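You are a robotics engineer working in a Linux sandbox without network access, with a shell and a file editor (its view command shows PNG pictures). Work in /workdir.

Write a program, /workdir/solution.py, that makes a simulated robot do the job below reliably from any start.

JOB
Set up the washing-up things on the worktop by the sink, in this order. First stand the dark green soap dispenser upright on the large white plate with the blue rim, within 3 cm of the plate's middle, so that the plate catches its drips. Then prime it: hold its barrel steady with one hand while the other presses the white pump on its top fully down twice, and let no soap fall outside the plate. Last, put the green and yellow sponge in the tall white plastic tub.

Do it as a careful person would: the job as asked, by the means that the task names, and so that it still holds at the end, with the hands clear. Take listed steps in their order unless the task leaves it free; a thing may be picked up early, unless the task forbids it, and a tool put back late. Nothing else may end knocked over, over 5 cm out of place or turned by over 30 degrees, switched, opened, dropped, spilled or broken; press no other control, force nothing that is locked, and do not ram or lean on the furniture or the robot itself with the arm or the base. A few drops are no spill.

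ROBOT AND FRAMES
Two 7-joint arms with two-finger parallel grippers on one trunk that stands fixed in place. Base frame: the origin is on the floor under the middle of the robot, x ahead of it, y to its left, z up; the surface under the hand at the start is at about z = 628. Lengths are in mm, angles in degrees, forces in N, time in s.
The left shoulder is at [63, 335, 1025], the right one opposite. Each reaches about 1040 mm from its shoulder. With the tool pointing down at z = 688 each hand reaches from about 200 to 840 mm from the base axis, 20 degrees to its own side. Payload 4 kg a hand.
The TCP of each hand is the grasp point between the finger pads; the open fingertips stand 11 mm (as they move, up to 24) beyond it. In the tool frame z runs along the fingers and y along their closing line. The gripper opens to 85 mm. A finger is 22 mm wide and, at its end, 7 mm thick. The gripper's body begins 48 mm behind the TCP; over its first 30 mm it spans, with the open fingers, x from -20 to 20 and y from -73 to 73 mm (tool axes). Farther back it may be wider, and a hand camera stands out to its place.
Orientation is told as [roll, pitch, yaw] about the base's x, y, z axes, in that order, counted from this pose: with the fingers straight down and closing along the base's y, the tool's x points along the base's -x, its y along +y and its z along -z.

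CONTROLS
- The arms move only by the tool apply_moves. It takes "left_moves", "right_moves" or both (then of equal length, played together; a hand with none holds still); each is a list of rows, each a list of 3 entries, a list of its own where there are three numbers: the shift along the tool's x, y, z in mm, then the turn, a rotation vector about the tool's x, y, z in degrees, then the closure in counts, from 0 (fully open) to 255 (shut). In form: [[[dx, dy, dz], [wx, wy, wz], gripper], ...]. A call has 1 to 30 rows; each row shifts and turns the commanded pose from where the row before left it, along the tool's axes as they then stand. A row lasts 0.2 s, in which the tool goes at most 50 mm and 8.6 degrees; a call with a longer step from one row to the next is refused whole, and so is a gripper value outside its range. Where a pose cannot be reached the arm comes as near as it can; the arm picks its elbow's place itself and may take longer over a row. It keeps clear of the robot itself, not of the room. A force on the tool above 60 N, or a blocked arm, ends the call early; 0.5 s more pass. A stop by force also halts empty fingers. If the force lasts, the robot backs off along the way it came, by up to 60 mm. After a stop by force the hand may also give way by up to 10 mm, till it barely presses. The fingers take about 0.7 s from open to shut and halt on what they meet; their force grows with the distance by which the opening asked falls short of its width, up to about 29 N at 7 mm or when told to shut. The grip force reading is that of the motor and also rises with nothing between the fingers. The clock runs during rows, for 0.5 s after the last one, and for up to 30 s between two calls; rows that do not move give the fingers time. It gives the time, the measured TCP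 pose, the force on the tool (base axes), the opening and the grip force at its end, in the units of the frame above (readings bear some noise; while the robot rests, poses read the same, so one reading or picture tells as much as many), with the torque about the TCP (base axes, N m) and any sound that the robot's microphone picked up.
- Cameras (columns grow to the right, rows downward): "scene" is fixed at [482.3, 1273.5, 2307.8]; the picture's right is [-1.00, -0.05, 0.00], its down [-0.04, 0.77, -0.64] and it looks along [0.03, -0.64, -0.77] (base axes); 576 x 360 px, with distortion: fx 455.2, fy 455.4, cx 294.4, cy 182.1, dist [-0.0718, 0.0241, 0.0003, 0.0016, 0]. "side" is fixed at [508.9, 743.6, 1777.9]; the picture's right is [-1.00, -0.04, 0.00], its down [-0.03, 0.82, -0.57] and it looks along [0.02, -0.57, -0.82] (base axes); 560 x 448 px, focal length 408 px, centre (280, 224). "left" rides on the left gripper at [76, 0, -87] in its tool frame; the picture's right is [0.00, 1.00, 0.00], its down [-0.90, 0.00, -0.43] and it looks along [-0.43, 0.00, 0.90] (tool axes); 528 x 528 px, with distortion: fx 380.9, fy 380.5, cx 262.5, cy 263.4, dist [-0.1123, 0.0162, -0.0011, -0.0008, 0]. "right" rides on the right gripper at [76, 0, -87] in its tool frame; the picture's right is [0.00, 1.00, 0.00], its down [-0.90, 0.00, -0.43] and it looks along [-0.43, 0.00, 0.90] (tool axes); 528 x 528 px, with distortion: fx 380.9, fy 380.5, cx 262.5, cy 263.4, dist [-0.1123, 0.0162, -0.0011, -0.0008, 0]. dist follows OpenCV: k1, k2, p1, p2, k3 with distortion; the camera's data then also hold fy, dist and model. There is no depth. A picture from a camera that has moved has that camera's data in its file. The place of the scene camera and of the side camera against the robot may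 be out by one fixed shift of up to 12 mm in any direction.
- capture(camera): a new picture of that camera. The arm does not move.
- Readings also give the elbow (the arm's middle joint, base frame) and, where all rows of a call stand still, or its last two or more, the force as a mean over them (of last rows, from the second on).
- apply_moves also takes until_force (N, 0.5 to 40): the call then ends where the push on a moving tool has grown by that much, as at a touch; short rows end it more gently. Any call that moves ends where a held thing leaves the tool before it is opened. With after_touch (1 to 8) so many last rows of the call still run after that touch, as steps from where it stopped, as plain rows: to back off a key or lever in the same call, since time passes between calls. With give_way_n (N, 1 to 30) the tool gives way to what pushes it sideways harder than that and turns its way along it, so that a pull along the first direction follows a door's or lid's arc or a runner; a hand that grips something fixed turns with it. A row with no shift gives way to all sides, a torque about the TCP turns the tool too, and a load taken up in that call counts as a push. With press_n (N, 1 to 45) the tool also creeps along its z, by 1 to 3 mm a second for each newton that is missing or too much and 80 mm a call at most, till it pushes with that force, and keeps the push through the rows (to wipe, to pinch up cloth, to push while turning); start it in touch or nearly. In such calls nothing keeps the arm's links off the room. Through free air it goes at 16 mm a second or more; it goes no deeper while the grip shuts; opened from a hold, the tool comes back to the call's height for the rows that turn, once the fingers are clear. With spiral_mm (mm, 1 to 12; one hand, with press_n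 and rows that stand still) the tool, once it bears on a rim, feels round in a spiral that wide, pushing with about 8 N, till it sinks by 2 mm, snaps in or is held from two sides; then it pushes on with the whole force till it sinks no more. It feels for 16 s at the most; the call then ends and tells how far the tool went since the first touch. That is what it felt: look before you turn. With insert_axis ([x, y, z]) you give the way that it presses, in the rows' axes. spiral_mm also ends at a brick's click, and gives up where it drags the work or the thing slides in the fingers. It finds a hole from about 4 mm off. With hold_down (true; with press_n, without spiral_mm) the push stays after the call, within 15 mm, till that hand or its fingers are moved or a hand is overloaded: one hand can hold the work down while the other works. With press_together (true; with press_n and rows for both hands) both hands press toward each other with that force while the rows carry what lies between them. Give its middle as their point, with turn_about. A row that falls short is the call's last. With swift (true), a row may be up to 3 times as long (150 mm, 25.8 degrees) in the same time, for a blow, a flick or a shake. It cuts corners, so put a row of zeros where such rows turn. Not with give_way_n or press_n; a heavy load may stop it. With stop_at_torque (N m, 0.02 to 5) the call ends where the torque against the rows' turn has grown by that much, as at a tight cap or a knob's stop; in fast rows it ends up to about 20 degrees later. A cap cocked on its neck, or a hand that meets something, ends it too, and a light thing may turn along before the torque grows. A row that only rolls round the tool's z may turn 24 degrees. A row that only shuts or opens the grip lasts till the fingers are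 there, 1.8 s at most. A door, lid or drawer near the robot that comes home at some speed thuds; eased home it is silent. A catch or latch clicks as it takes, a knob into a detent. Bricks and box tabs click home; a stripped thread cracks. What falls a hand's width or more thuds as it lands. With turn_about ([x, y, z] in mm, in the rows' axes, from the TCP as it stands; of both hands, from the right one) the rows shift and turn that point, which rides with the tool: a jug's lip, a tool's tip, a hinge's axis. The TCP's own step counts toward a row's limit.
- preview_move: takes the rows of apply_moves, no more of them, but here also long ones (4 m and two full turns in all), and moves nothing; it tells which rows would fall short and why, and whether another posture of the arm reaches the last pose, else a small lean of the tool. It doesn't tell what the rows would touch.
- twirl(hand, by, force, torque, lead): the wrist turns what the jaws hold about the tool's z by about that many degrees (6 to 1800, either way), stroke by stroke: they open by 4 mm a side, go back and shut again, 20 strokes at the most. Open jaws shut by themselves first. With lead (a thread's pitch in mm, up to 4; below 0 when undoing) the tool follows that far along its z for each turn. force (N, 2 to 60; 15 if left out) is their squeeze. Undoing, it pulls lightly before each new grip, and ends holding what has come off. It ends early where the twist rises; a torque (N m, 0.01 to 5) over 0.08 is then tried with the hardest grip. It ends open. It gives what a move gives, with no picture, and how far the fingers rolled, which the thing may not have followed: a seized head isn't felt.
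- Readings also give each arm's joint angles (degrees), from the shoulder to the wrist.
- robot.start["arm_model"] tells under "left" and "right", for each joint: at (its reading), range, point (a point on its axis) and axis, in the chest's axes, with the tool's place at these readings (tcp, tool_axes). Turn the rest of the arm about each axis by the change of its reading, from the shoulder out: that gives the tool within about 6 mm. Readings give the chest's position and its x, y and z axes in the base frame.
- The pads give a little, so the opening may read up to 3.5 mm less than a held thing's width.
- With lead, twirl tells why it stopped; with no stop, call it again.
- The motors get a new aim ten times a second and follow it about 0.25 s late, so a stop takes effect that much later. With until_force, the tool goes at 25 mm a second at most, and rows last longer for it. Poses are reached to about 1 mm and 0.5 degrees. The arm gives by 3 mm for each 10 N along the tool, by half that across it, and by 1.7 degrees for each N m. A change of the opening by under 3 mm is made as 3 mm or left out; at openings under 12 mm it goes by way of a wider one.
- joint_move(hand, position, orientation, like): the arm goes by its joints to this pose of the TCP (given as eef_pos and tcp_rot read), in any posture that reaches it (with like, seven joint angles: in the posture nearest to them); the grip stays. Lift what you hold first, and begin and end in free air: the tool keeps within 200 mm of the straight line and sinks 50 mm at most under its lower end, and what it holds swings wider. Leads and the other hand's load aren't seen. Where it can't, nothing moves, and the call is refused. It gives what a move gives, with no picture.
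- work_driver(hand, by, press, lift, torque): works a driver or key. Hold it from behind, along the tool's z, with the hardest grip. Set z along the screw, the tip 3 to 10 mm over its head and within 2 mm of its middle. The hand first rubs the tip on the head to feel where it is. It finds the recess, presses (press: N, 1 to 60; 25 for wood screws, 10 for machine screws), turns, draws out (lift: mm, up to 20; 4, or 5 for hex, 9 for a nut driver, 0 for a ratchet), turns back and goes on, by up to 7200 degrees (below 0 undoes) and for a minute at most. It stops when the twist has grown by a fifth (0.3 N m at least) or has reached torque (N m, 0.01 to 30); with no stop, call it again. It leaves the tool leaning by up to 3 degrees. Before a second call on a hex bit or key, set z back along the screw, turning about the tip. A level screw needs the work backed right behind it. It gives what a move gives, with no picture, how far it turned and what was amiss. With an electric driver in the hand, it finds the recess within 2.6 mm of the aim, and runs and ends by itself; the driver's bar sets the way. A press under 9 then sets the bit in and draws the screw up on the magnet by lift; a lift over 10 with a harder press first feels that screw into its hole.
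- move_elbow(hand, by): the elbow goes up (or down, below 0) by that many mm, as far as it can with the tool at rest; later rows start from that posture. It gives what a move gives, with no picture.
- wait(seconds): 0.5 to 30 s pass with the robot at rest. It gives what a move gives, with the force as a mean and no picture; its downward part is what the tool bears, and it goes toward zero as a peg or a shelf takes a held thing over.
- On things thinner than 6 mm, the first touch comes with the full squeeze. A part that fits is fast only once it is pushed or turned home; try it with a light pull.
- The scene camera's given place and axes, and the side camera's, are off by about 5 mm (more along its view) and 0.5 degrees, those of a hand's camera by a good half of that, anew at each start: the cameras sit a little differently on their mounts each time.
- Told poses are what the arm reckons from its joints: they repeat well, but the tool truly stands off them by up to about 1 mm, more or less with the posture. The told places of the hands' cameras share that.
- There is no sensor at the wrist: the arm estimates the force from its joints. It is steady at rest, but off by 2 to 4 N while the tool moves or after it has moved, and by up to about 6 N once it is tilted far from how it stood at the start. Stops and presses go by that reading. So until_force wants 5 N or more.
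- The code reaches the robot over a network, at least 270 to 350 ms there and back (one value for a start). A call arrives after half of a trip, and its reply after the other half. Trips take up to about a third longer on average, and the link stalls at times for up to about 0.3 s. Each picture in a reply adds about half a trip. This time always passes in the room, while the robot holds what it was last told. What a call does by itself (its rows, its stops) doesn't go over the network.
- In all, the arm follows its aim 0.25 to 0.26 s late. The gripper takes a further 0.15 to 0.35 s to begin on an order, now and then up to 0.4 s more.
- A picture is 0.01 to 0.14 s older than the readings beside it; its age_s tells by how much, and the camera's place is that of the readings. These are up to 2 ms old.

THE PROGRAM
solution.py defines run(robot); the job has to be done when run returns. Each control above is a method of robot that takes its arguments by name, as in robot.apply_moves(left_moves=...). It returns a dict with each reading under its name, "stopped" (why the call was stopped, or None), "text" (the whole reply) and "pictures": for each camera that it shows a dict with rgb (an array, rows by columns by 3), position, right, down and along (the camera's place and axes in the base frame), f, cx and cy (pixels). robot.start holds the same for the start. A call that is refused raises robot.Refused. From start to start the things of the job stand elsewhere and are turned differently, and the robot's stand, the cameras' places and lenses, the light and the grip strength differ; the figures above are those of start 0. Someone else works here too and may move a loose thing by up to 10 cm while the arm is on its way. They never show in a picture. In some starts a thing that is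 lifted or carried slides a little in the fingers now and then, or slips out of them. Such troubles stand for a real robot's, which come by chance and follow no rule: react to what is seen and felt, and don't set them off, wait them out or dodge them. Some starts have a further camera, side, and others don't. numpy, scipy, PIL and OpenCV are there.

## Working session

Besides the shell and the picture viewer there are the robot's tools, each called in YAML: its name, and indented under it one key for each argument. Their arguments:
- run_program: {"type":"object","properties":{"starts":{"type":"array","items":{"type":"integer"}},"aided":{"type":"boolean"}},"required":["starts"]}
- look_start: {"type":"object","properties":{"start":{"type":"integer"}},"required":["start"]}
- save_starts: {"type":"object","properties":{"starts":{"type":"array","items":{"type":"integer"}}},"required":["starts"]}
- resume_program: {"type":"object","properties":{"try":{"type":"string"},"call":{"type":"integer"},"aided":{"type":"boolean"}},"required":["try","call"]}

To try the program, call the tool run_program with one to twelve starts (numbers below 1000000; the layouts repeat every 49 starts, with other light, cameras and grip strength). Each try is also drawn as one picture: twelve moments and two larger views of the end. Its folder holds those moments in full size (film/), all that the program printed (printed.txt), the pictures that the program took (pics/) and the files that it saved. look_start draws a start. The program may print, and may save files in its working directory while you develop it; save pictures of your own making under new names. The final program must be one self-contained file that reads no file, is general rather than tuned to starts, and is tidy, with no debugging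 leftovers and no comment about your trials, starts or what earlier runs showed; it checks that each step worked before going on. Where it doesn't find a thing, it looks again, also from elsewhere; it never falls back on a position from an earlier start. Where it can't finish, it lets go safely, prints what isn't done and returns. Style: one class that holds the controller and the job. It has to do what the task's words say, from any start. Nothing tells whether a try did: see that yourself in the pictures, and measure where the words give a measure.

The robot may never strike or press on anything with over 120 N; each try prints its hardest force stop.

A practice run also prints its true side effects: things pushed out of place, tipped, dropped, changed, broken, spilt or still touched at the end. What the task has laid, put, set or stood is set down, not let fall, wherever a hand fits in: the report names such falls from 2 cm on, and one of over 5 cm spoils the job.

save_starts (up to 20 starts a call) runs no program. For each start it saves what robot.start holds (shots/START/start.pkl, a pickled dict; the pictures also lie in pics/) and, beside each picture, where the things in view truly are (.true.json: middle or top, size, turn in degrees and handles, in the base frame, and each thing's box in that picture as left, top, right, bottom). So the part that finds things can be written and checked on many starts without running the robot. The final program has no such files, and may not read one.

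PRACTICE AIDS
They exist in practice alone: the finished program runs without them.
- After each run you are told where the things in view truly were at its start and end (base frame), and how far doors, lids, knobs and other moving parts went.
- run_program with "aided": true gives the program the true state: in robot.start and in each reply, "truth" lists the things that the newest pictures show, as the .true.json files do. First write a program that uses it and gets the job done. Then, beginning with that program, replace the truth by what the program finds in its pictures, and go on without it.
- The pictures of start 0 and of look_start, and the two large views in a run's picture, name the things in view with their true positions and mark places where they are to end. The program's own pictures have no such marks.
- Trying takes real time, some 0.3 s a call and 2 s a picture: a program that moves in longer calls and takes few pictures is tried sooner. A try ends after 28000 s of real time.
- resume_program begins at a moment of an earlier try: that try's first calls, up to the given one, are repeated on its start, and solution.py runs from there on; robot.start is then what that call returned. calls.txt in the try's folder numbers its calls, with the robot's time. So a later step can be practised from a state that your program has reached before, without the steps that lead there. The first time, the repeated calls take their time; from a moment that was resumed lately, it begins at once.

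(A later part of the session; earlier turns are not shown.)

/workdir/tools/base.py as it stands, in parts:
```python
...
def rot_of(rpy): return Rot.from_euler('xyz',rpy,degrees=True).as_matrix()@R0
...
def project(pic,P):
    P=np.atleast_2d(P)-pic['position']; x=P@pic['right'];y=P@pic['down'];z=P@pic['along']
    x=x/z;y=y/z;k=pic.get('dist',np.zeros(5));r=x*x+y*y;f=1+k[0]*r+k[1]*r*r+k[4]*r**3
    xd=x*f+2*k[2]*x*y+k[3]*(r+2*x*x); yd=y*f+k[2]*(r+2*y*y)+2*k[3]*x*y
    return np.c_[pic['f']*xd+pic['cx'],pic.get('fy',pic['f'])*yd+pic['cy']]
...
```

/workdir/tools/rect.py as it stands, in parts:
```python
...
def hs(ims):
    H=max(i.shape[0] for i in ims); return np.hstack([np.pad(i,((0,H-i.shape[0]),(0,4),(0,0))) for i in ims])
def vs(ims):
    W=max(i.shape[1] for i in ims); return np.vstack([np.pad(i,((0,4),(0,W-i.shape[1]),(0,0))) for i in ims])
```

View /workdir/out/sv.png

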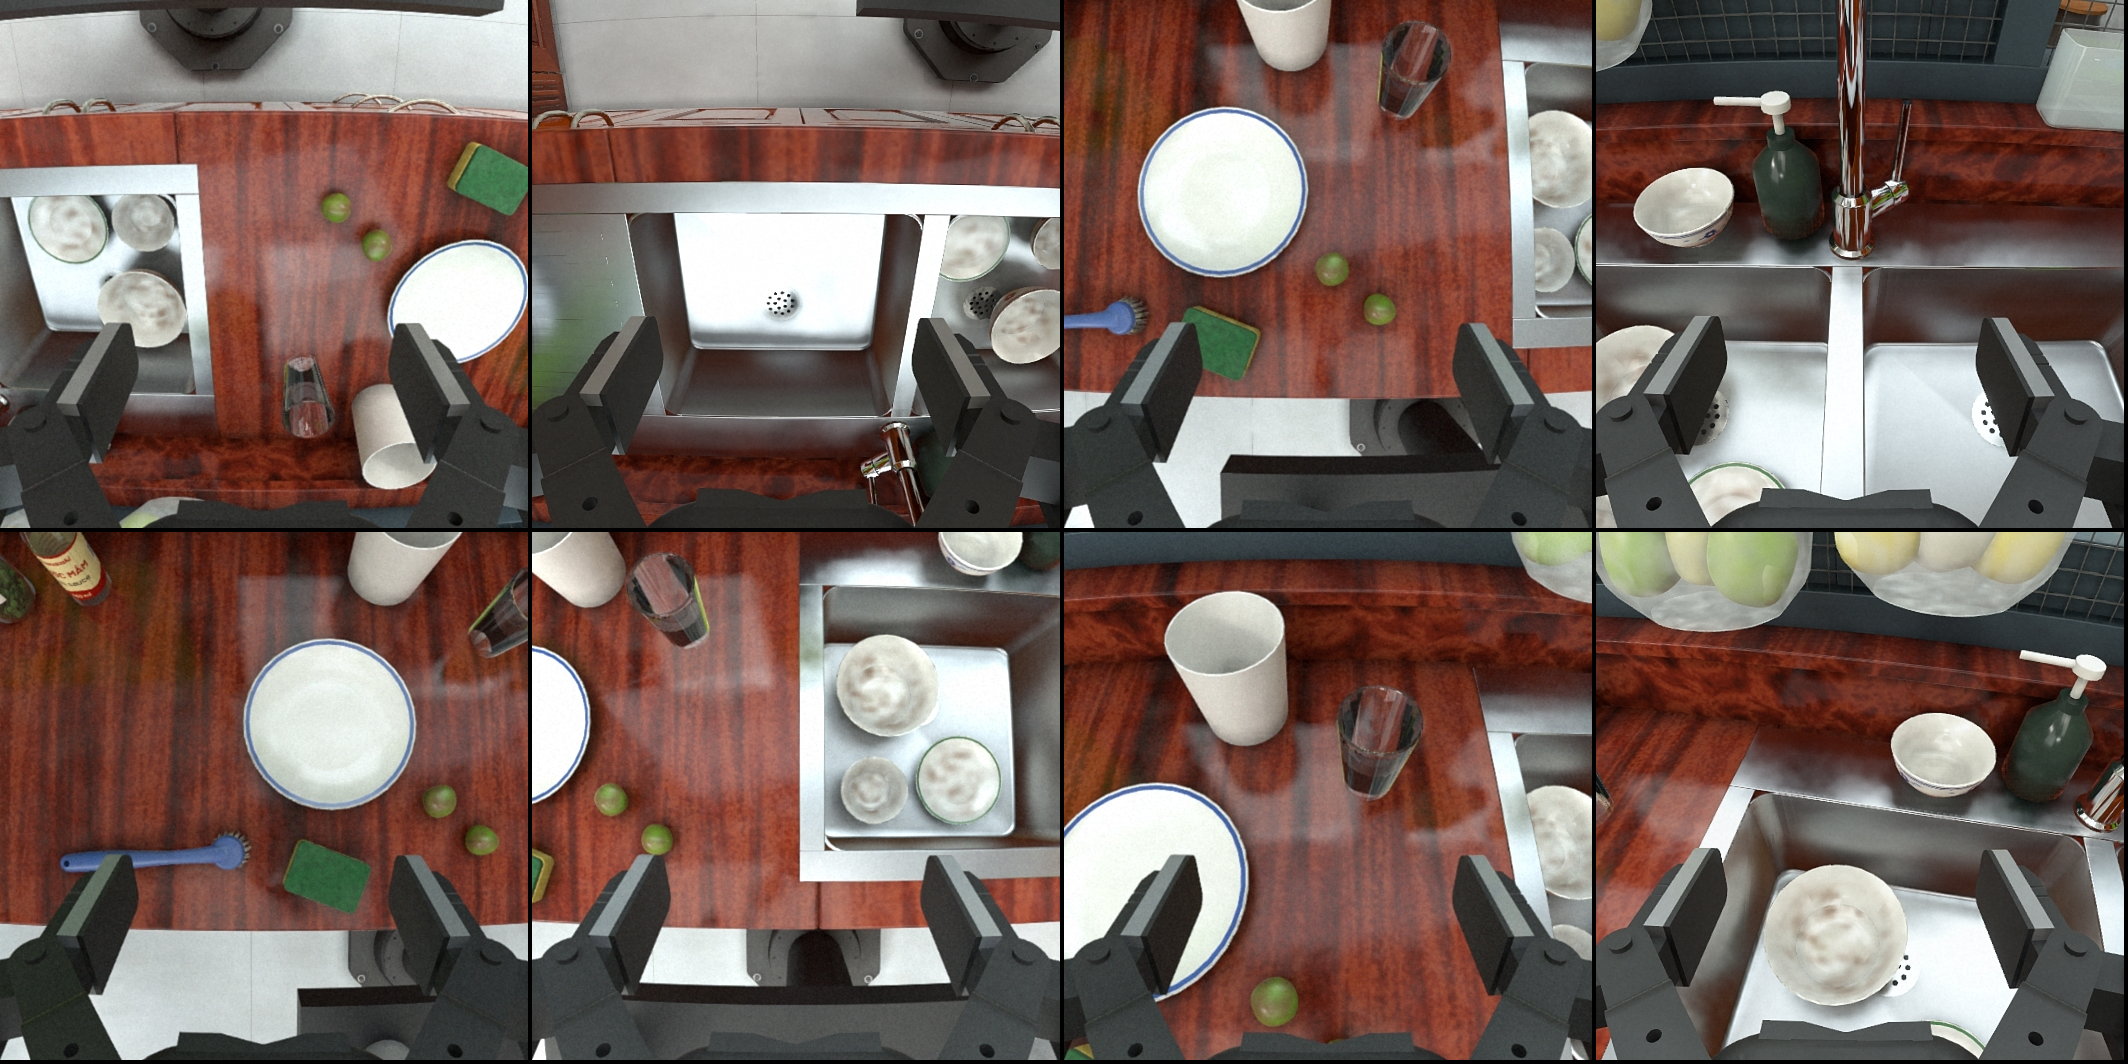

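```bash
cd /workdir && cat > tools/sv2.py <<'EOF'
import sys,pickle,cv2,numpy as np
sys.path.insert(0,'tools')
from rect import hs,vs
k=int(sys.argv[1]); ims=[]
for s in (5,46,31,37,21,1,9,32,23,67,89,124):
    L=pickle.load(open(f'runs/007_start{s}/log.pkl','rb'))
    im=L[k][1]['rgb'][:,:,::-1].copy(); cv2.putText(im,str(s),(5,20),0,.7,(0,255,255),2); ims.append(im)
cv2.imwrite(f'out/sv{k}.png',vs([hs(ims[:4]),hs(ims[4:8]),hs(ims[8:])]))
EOF
for k in 2 3 5 6 7; do python tools/sv2.py $k; done
```

```text
(no output)
```

View /workdir/out/sv2.png

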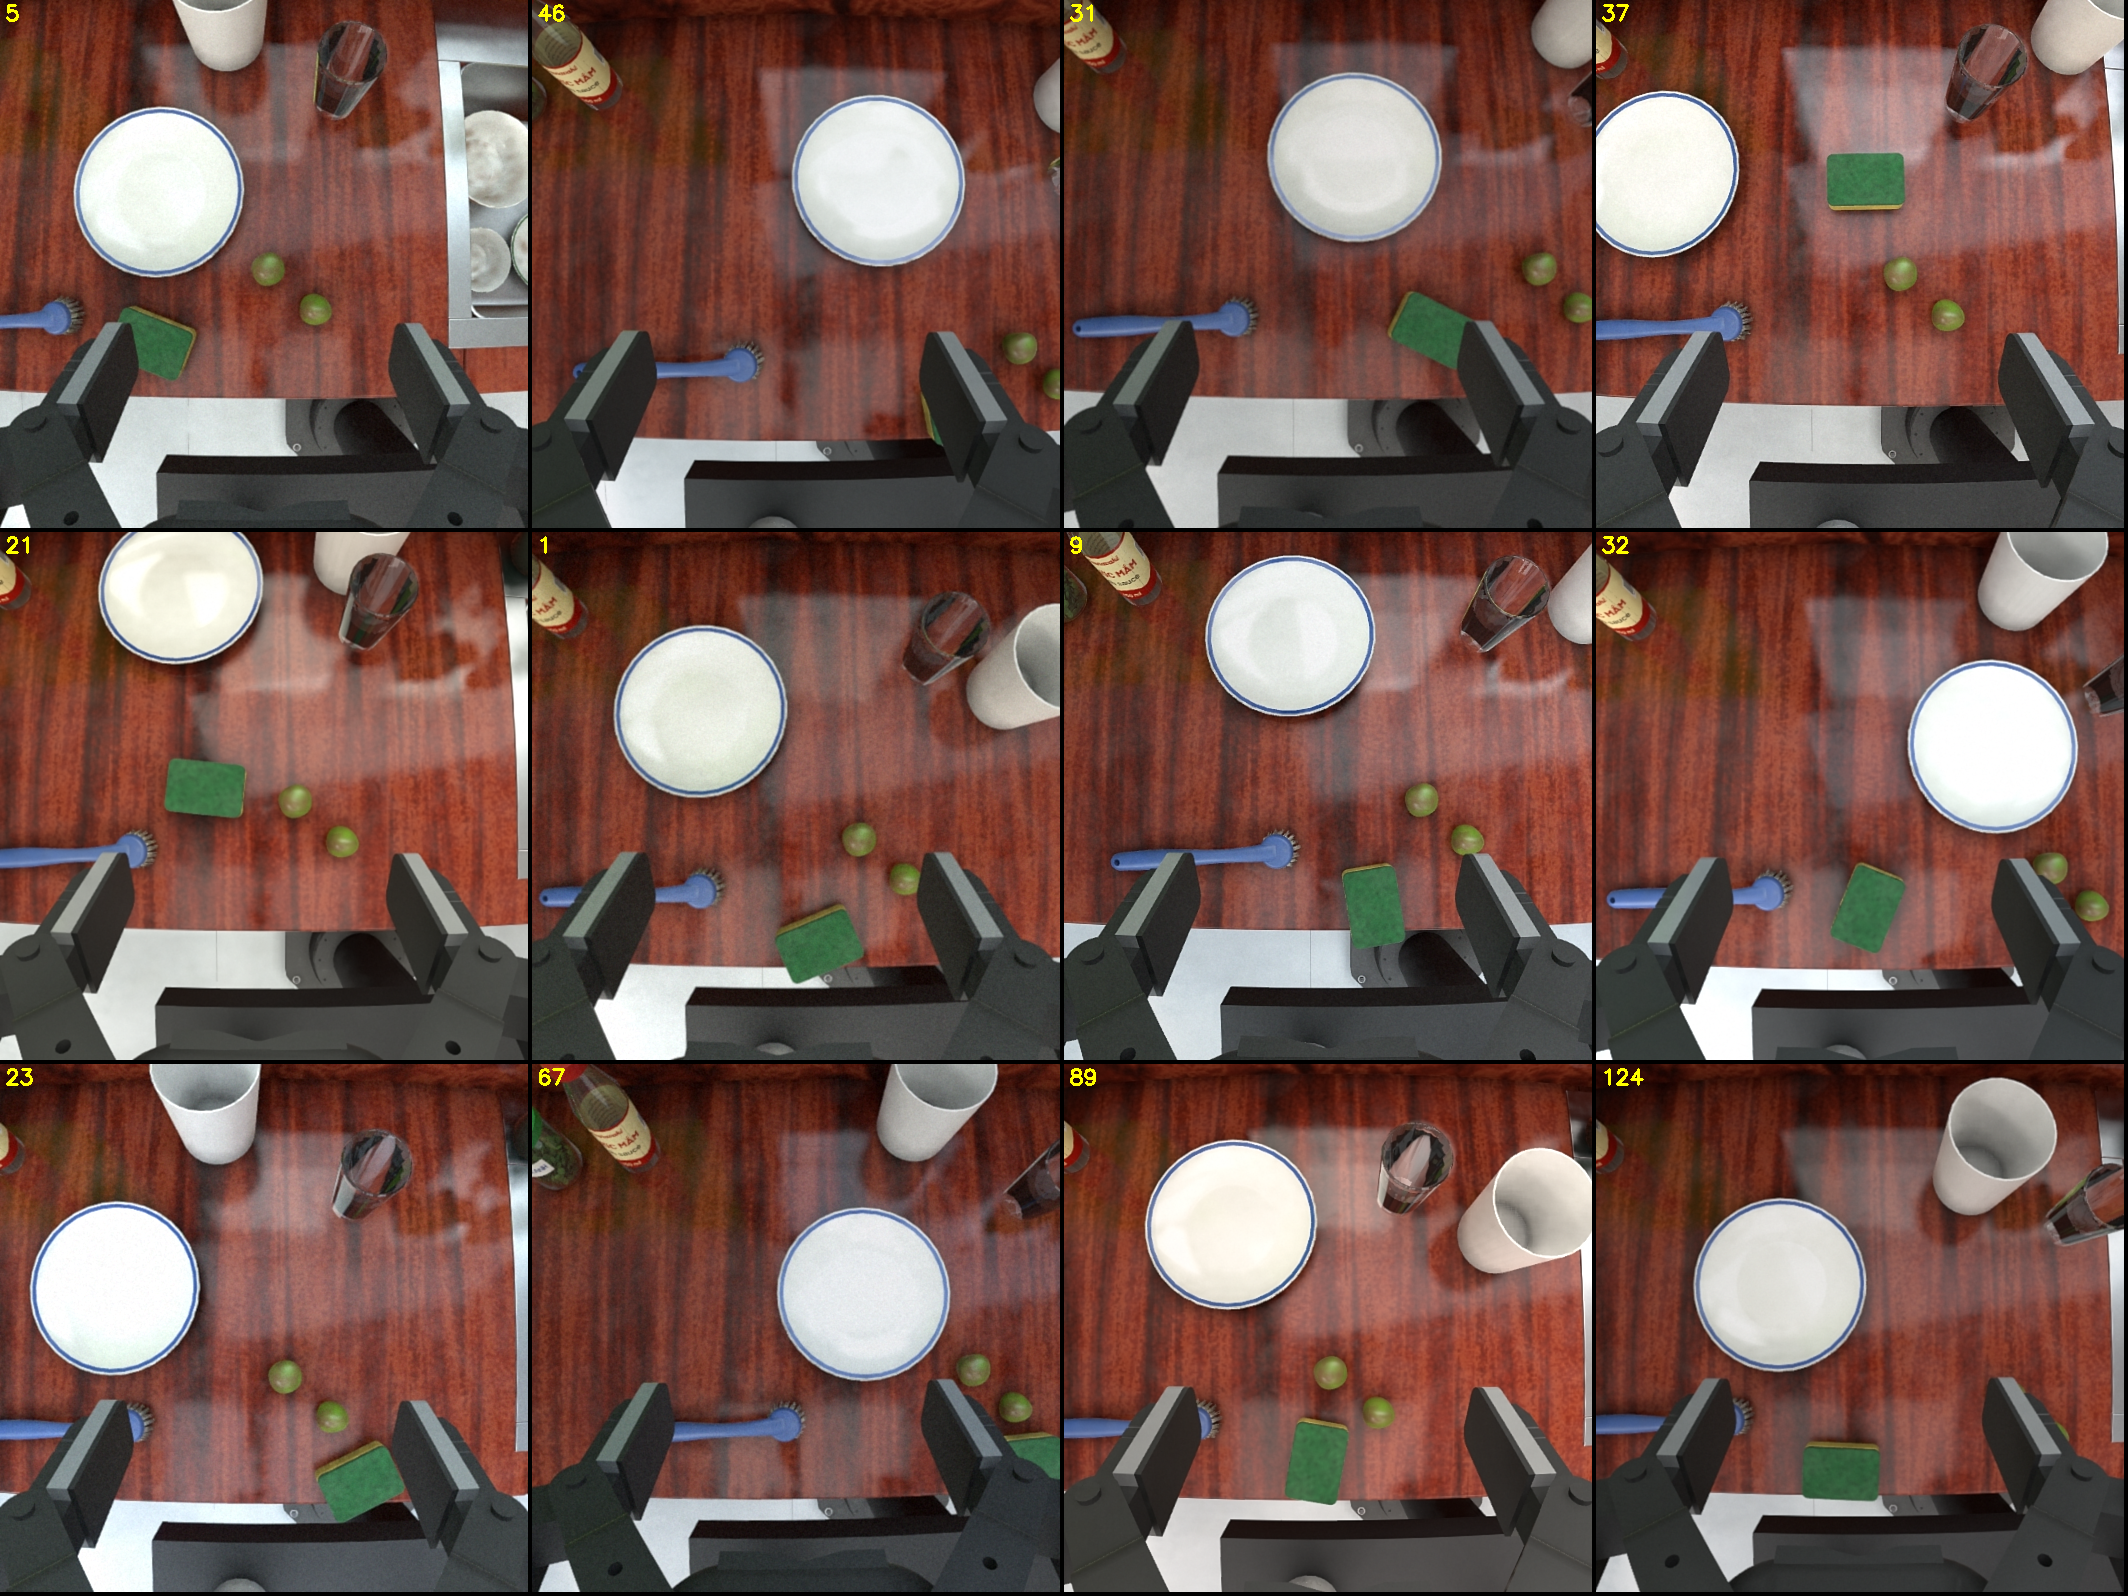

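View /workdir/out/sv7.png

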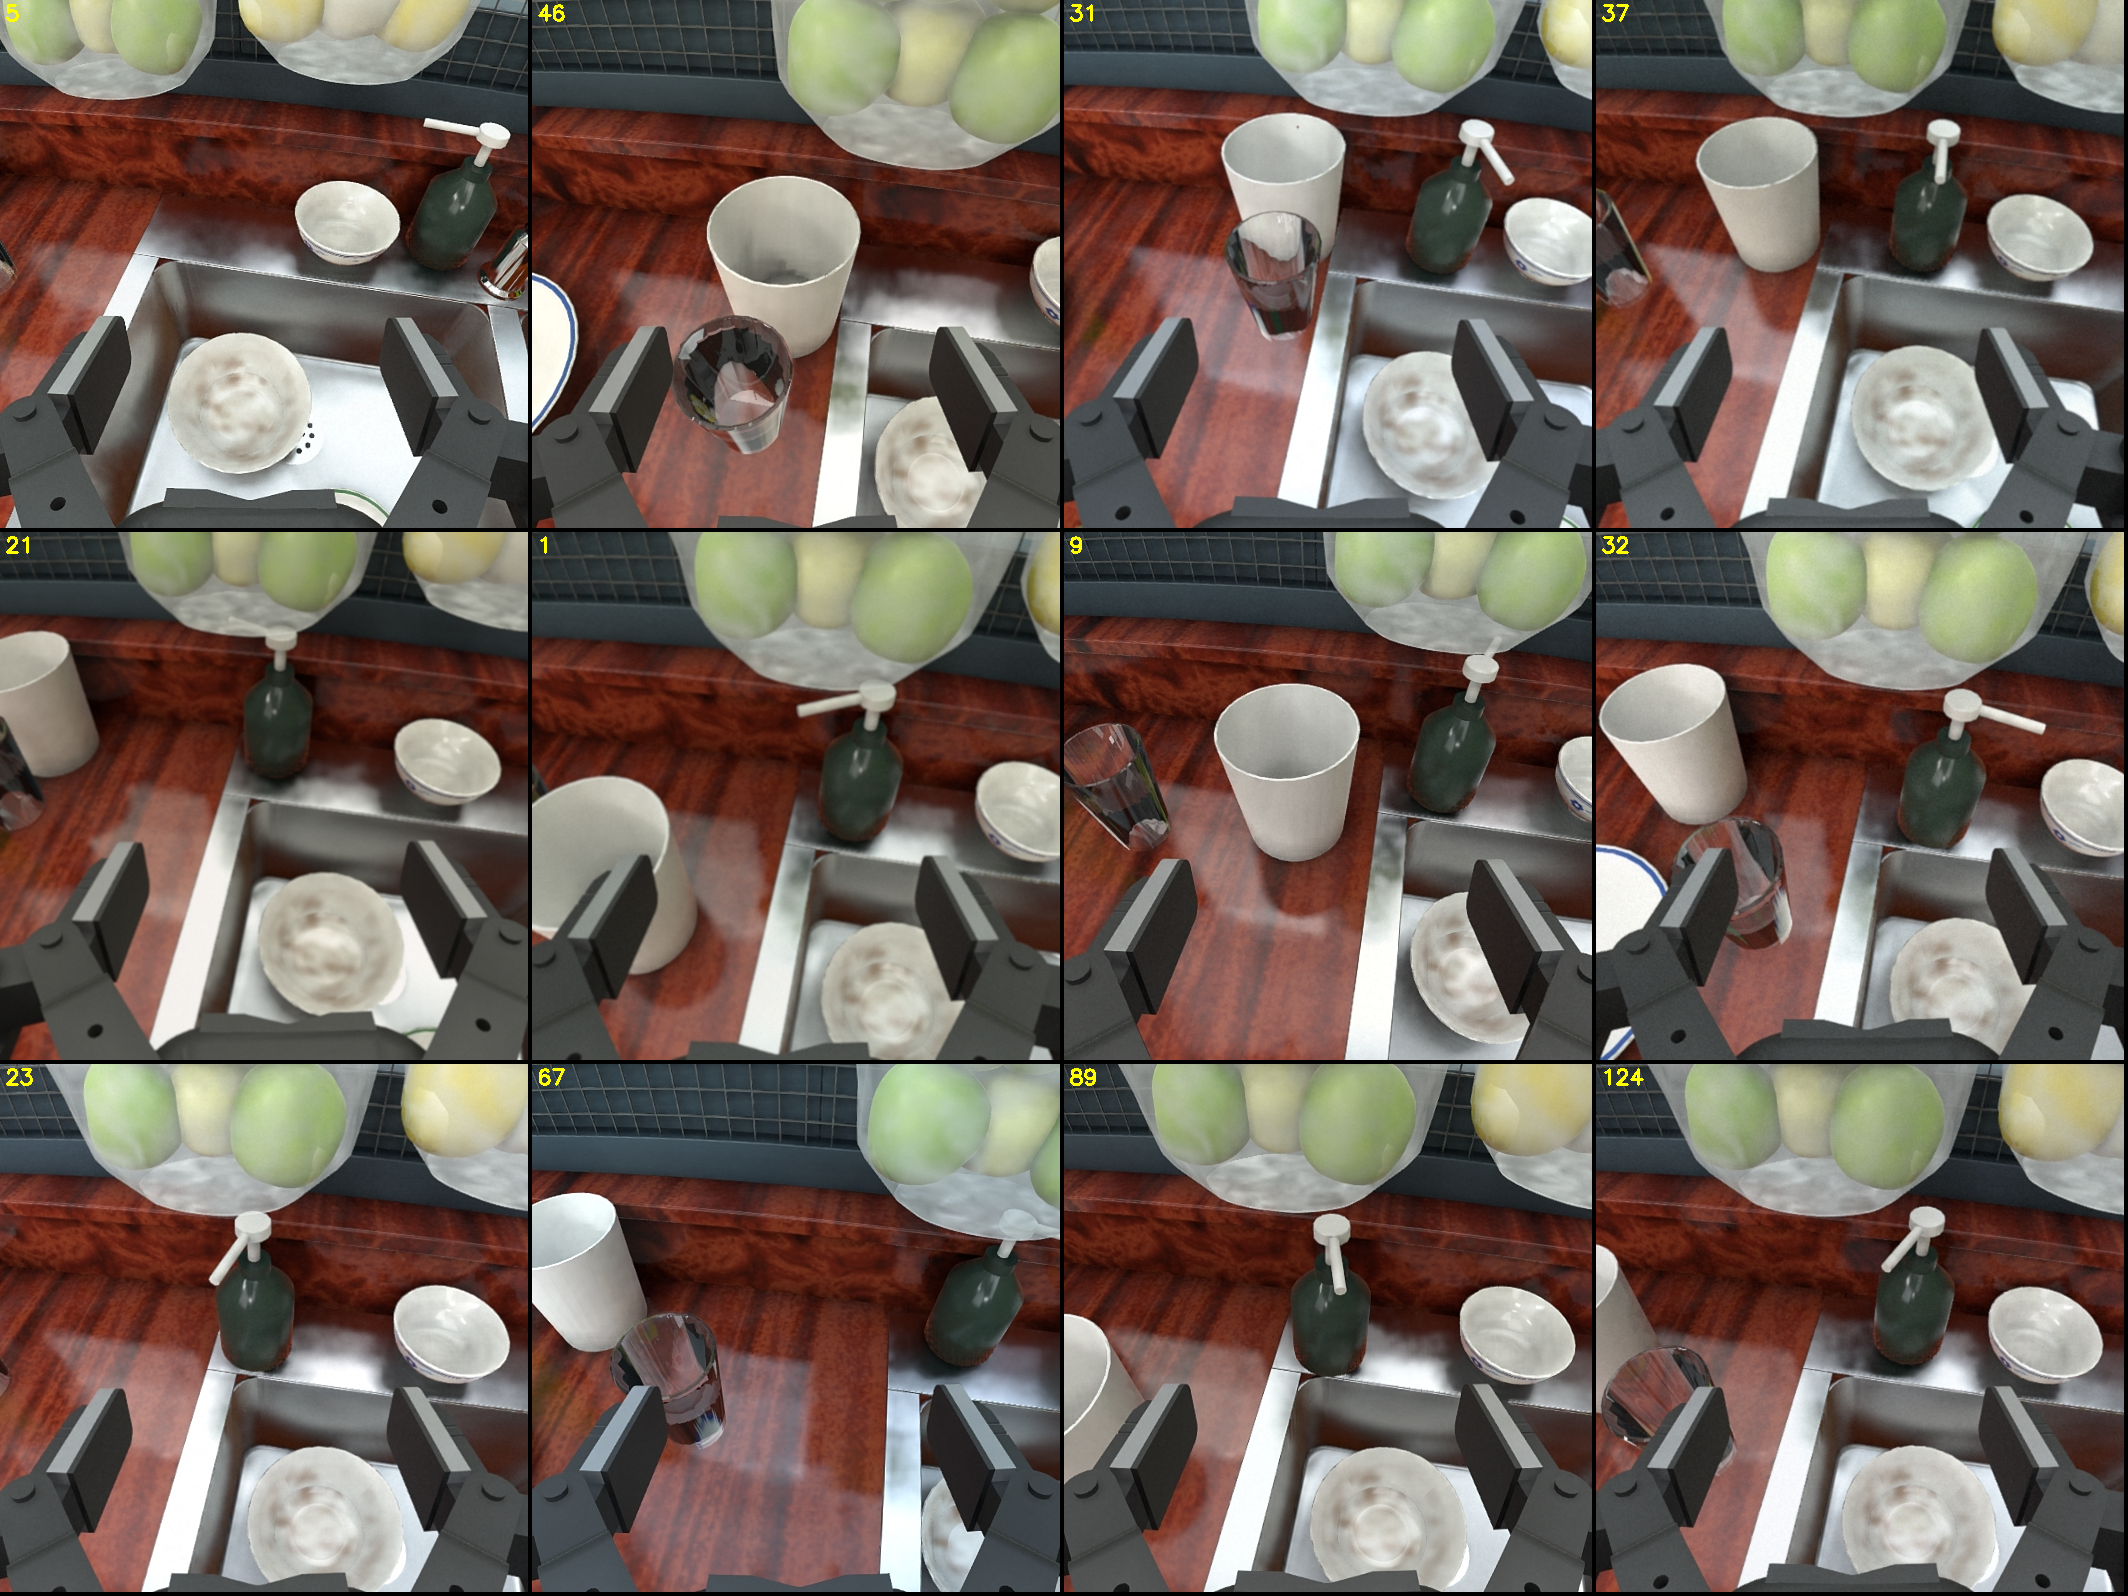

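```bash
cd /workdir && cat > tools/cs.py <<'EOF'
import sys,pickle,cv2,numpy as np
sys.path.insert(0,'tools')
from base import *
np.set_printoptions(precision=2,suppress=True,linewidth=170)
S={}
def add(n,pic,P):
    uv=project(pic,np.array(P,float)); ok=(uv>3).all(1)&(uv[:,0]<524)&(uv[:,1]<315)
    if ok.sum()<len(uv): return
    im=cv2.GaussianBlur(pic['rgb'].astype(np.float32),(0,0),0.8)
    c=np.median(im[uv[:,1].round().astype(int),uv[:,0].round().astype(int)],0)
    S.setdefault(n,[]).append([*c,np.log((c[0]+12)/(c[1]+12)),np.log((c[2]+12)/(c[1]+12))])
rng=np.random.default_rng(0)
for s in (5,46,31,37,21,1,9,32,23,67,89,124):
    L=pickle.load(open(f'runs/007_start{s}/log.pkl','rb'))
    for h,pic,st,T in L[2:]:
        for t in T:
            c=np.array(t['centre']); j=rng.normal(size=(40,3))
            if t['name']=='dish soap dispenser': add('disp',pic,c+j*8)
            if t['name']=='white tub': add('tub',pic,c+j*10-[0,0,20]); add('tubin',pic,c+j*8+[0,0,65])
            if t['name']=='sponge': add('sponge',pic,c+j*5+[0,0,16])
            if t['name']=='muddy lime': add('lime',pic,c+j*5)
            if t['name']=='tall glass': add('glass',pic,c+j*12)
            if t['name']=='soap pump': add('pump',pic,np.array(t['handles'][0])+j*2-[0,0,3])
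            if t['name']=='dinner plate': add('plate',pic,c+j*20)
for n,v in S.items():
    v=np.array(v); print(n,len(v),*np.percentile(v,[3,50,97],axis=0))
ims=[]
for s in (5,46,21,67):
  L=pickle.load(open(f'runs/007_start{s}/log.pkl','rb'))
  for k in (6,7):
    h,pic,st,T=L[k]; p=np.array(st[h+'_eef_pos']); R=rot_of(st[h+'_tcp_rot'])
    print(s,h,(pic['position']-p)@R,pic['along']@R,pic['right']@R,pic['f'])
    im=cv2.resize(pic['rgb'][:,:,::-1],None,fx=3,fy=3,interpolation=cv2.INTER_CUBIC); im=(255*(im/255.)**0.65).astype(np.uint8)
    for sd in(-1,1):
        P=np.array([[11,sd*42.6,-26.5],[11,sd*42.6,11],[-11,sd*42.6,11],[-11,sd*42.6,-26.5]])@R.T+p
        cv2.polylines(im,[((project(pic,P)+.5)*3).round().astype(np.int32)],True,(0,255,255),1)
    ims.append(np.hstack([im[900:1400,150:500],im[900:1400,1080:1430]]))
from rect import hs,vs
cv2.imwrite('out/a.png',vs([hs(ims[0:2]),hs(ims[4:6])]))
EOF
python tools/cs.py
```

```text
plate 28 [222.16 221.36 213.85  -0.03  -0.08] [246.48 246.34 239.1   -0.    -0.02] [254.83 254.82 254.82   0.01   0.  ]
tub 32 [108.7  113.23 109.91  -0.03  -0.09] [183.42 180.94 173.23   0.02  -0.03] [214.3  209.62 201.67   0.06   0.  ]
lime 15 [121.25 108.95  75.79  -0.02  -0.44] [139.52 133.14  90.21   0.04  -0.38] [149.15 147.46  93.79   0.13  -0.3 ]
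glass 25 [77.32 54.45 47.4   0.15 -0.13] [107.23  70.78  63.9    0.25  -0.06] [164.2  136.65 130.27   0.45   0.01]
disp 26 [36.58 46.48 35.12 -0.22 -0.21] [46.76 58.22 50.51 -0.17 -0.12] [64.35 76.72 66.73 -0.14 -0.08]
pump 19 [169.88 167.26 152.22  -0.07  -0.09] [207.58 209.5  201.88  -0.01  -0.03] [248.46 250.15 248.36   0.02   0.02]
tubin 18 [137.21 137.65 130.61  -0.03  -0.07] [170.96 172.73 166.33   0.01  -0.05] [192.07 193.29 187.41   0.04  -0.01]
sponge 6 [ 57.88 109.07  65.1   -0.56  -0.45] [ 64.08 117.16  72.94  -0.55  -0.42] [ 69.14 127.57  81.35  -0.51  -0.39]
5 left [ 76.08   0.63 -87.47] [-0.43 -0.    0.9 ] [0. 1. 0.] 380.9
5 right [ 77.07   0.21 -86.42] [-0.43 -0.    0.9 ] [-0.  1.  0.] 380.9
46 left [ 77.2    0.45 -86.44] [-0.43  0.    0.9 ] [ 0.  1. -0.] 380.9
46 right [ 76.94   0.22 -87.16] [-0.43 -0.    0.9 ] [0. 1. 0.] 380.9
21 left [ 76.32   0.77 -86.76] [-0.43  0.    0.9 ] [0. 1. 0.] 380.9
21 right [ 76.95   0.12 -86.9 ] [-0.43  0.    0.9 ] [ 0.  1. -0.] 380.9
67 left [ 76.72  -0.55 -86.43] [-0.43  0.    0.9 ] [-0.  1. -0.] 380.9
67 right [ 77.27   0.59 -87.21] [-0.43  0.    0.9 ] [ 0.  1. -0.] 380.9
```

View /workdir/out/a.png

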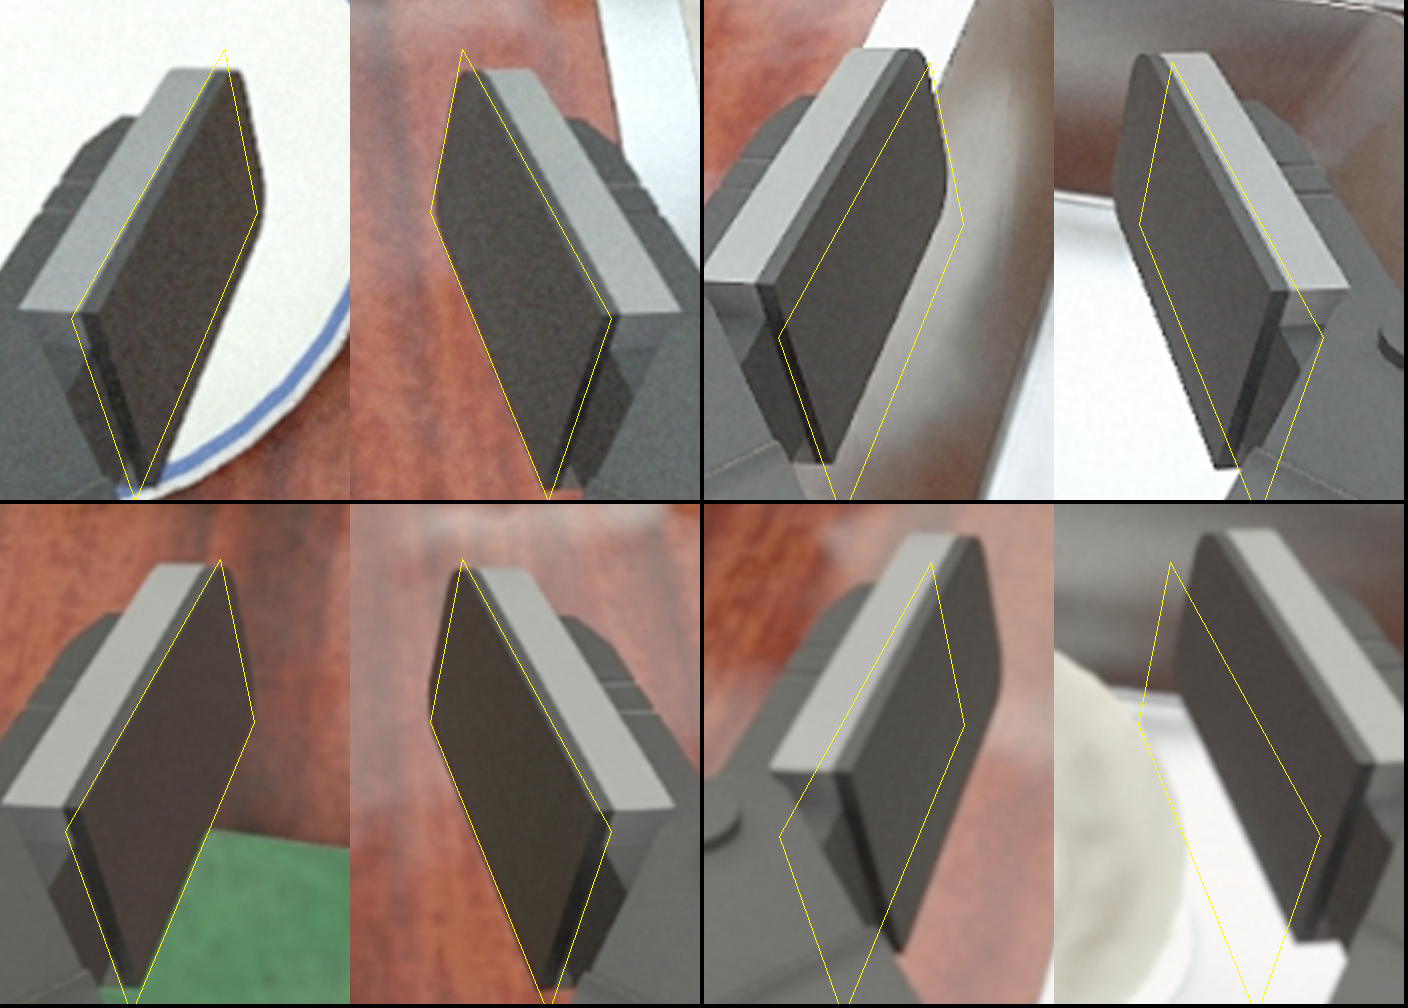

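```bash
cd /workdir && cat > tools/gl.py <<'EOF'
import sys,pickle,cv2,numpy as np
sys.path.insert(0,'tools')
from base import *
from rect import hs,vs
rows=[[],[],[],[]]
for s,k in ((5,6),(46,6),(31,6),(21,6),(9,2),(89,2),(124,6),(67,7),(32,5),(23,5)):
    L=pickle.load(open(f'runs/007_start{s}/log.pkl','rb'))
    h,pic,st,T=L[k]
    c=[t for l in L for t in l[3] if t['name']=='tall glass'][0]['centre']
    u,v=project(pic,np.array(c))[0].astype(int)
    im=cv2.GaussianBlur(pic['rgb'].astype(np.float32),(0,0),0.7)
    R,G,B=im.transpose(2,0,1)
    lin=(im/255)**2.2
    red=lin[...,0]-lin[...,1]
    w=np.log((R+12)/(G+12))>0.2
    ref=cv2.GaussianBlur(red*w,(0,0),50)/(cv2.GaussianBlur(w.astype(np.float32),(0,0),50)+1e-3)
    a=np.clip(red/ref*128,0,255)
    ref=cv2.GaussianBlur((R-G)*w,(0,0),50)/(cv2.GaussianBlur(w.astype(np.float32),(0,0),50)+1e-3)
    b=np.clip((R-G)/ref*180,0,255)
    lg=np.log(im+15)
    g=np.sqrt((cv2.Sobel(lg,-1,1,0)**2+cv2.Sobel(lg,-1,0,1)**2).sum(2))
    def cr(x):
        if x.ndim==2: x=np.repeat(x[...,None],3,2)
        return np.pad(x,((100,100),(100,100),(0,0)))[v:v+200,u+10:u+190].astype(np.uint8)
    for r,x in zip(rows,(pic['rgb'][:,:,::-1],a,b,np.clip(g*120,0,255))): r.append(cr(x))
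cv2.imwrite('out/a.png',vs([hs(r) for r in rows]))
EOF
python tools/gl.py
```

```text
(no output)
```

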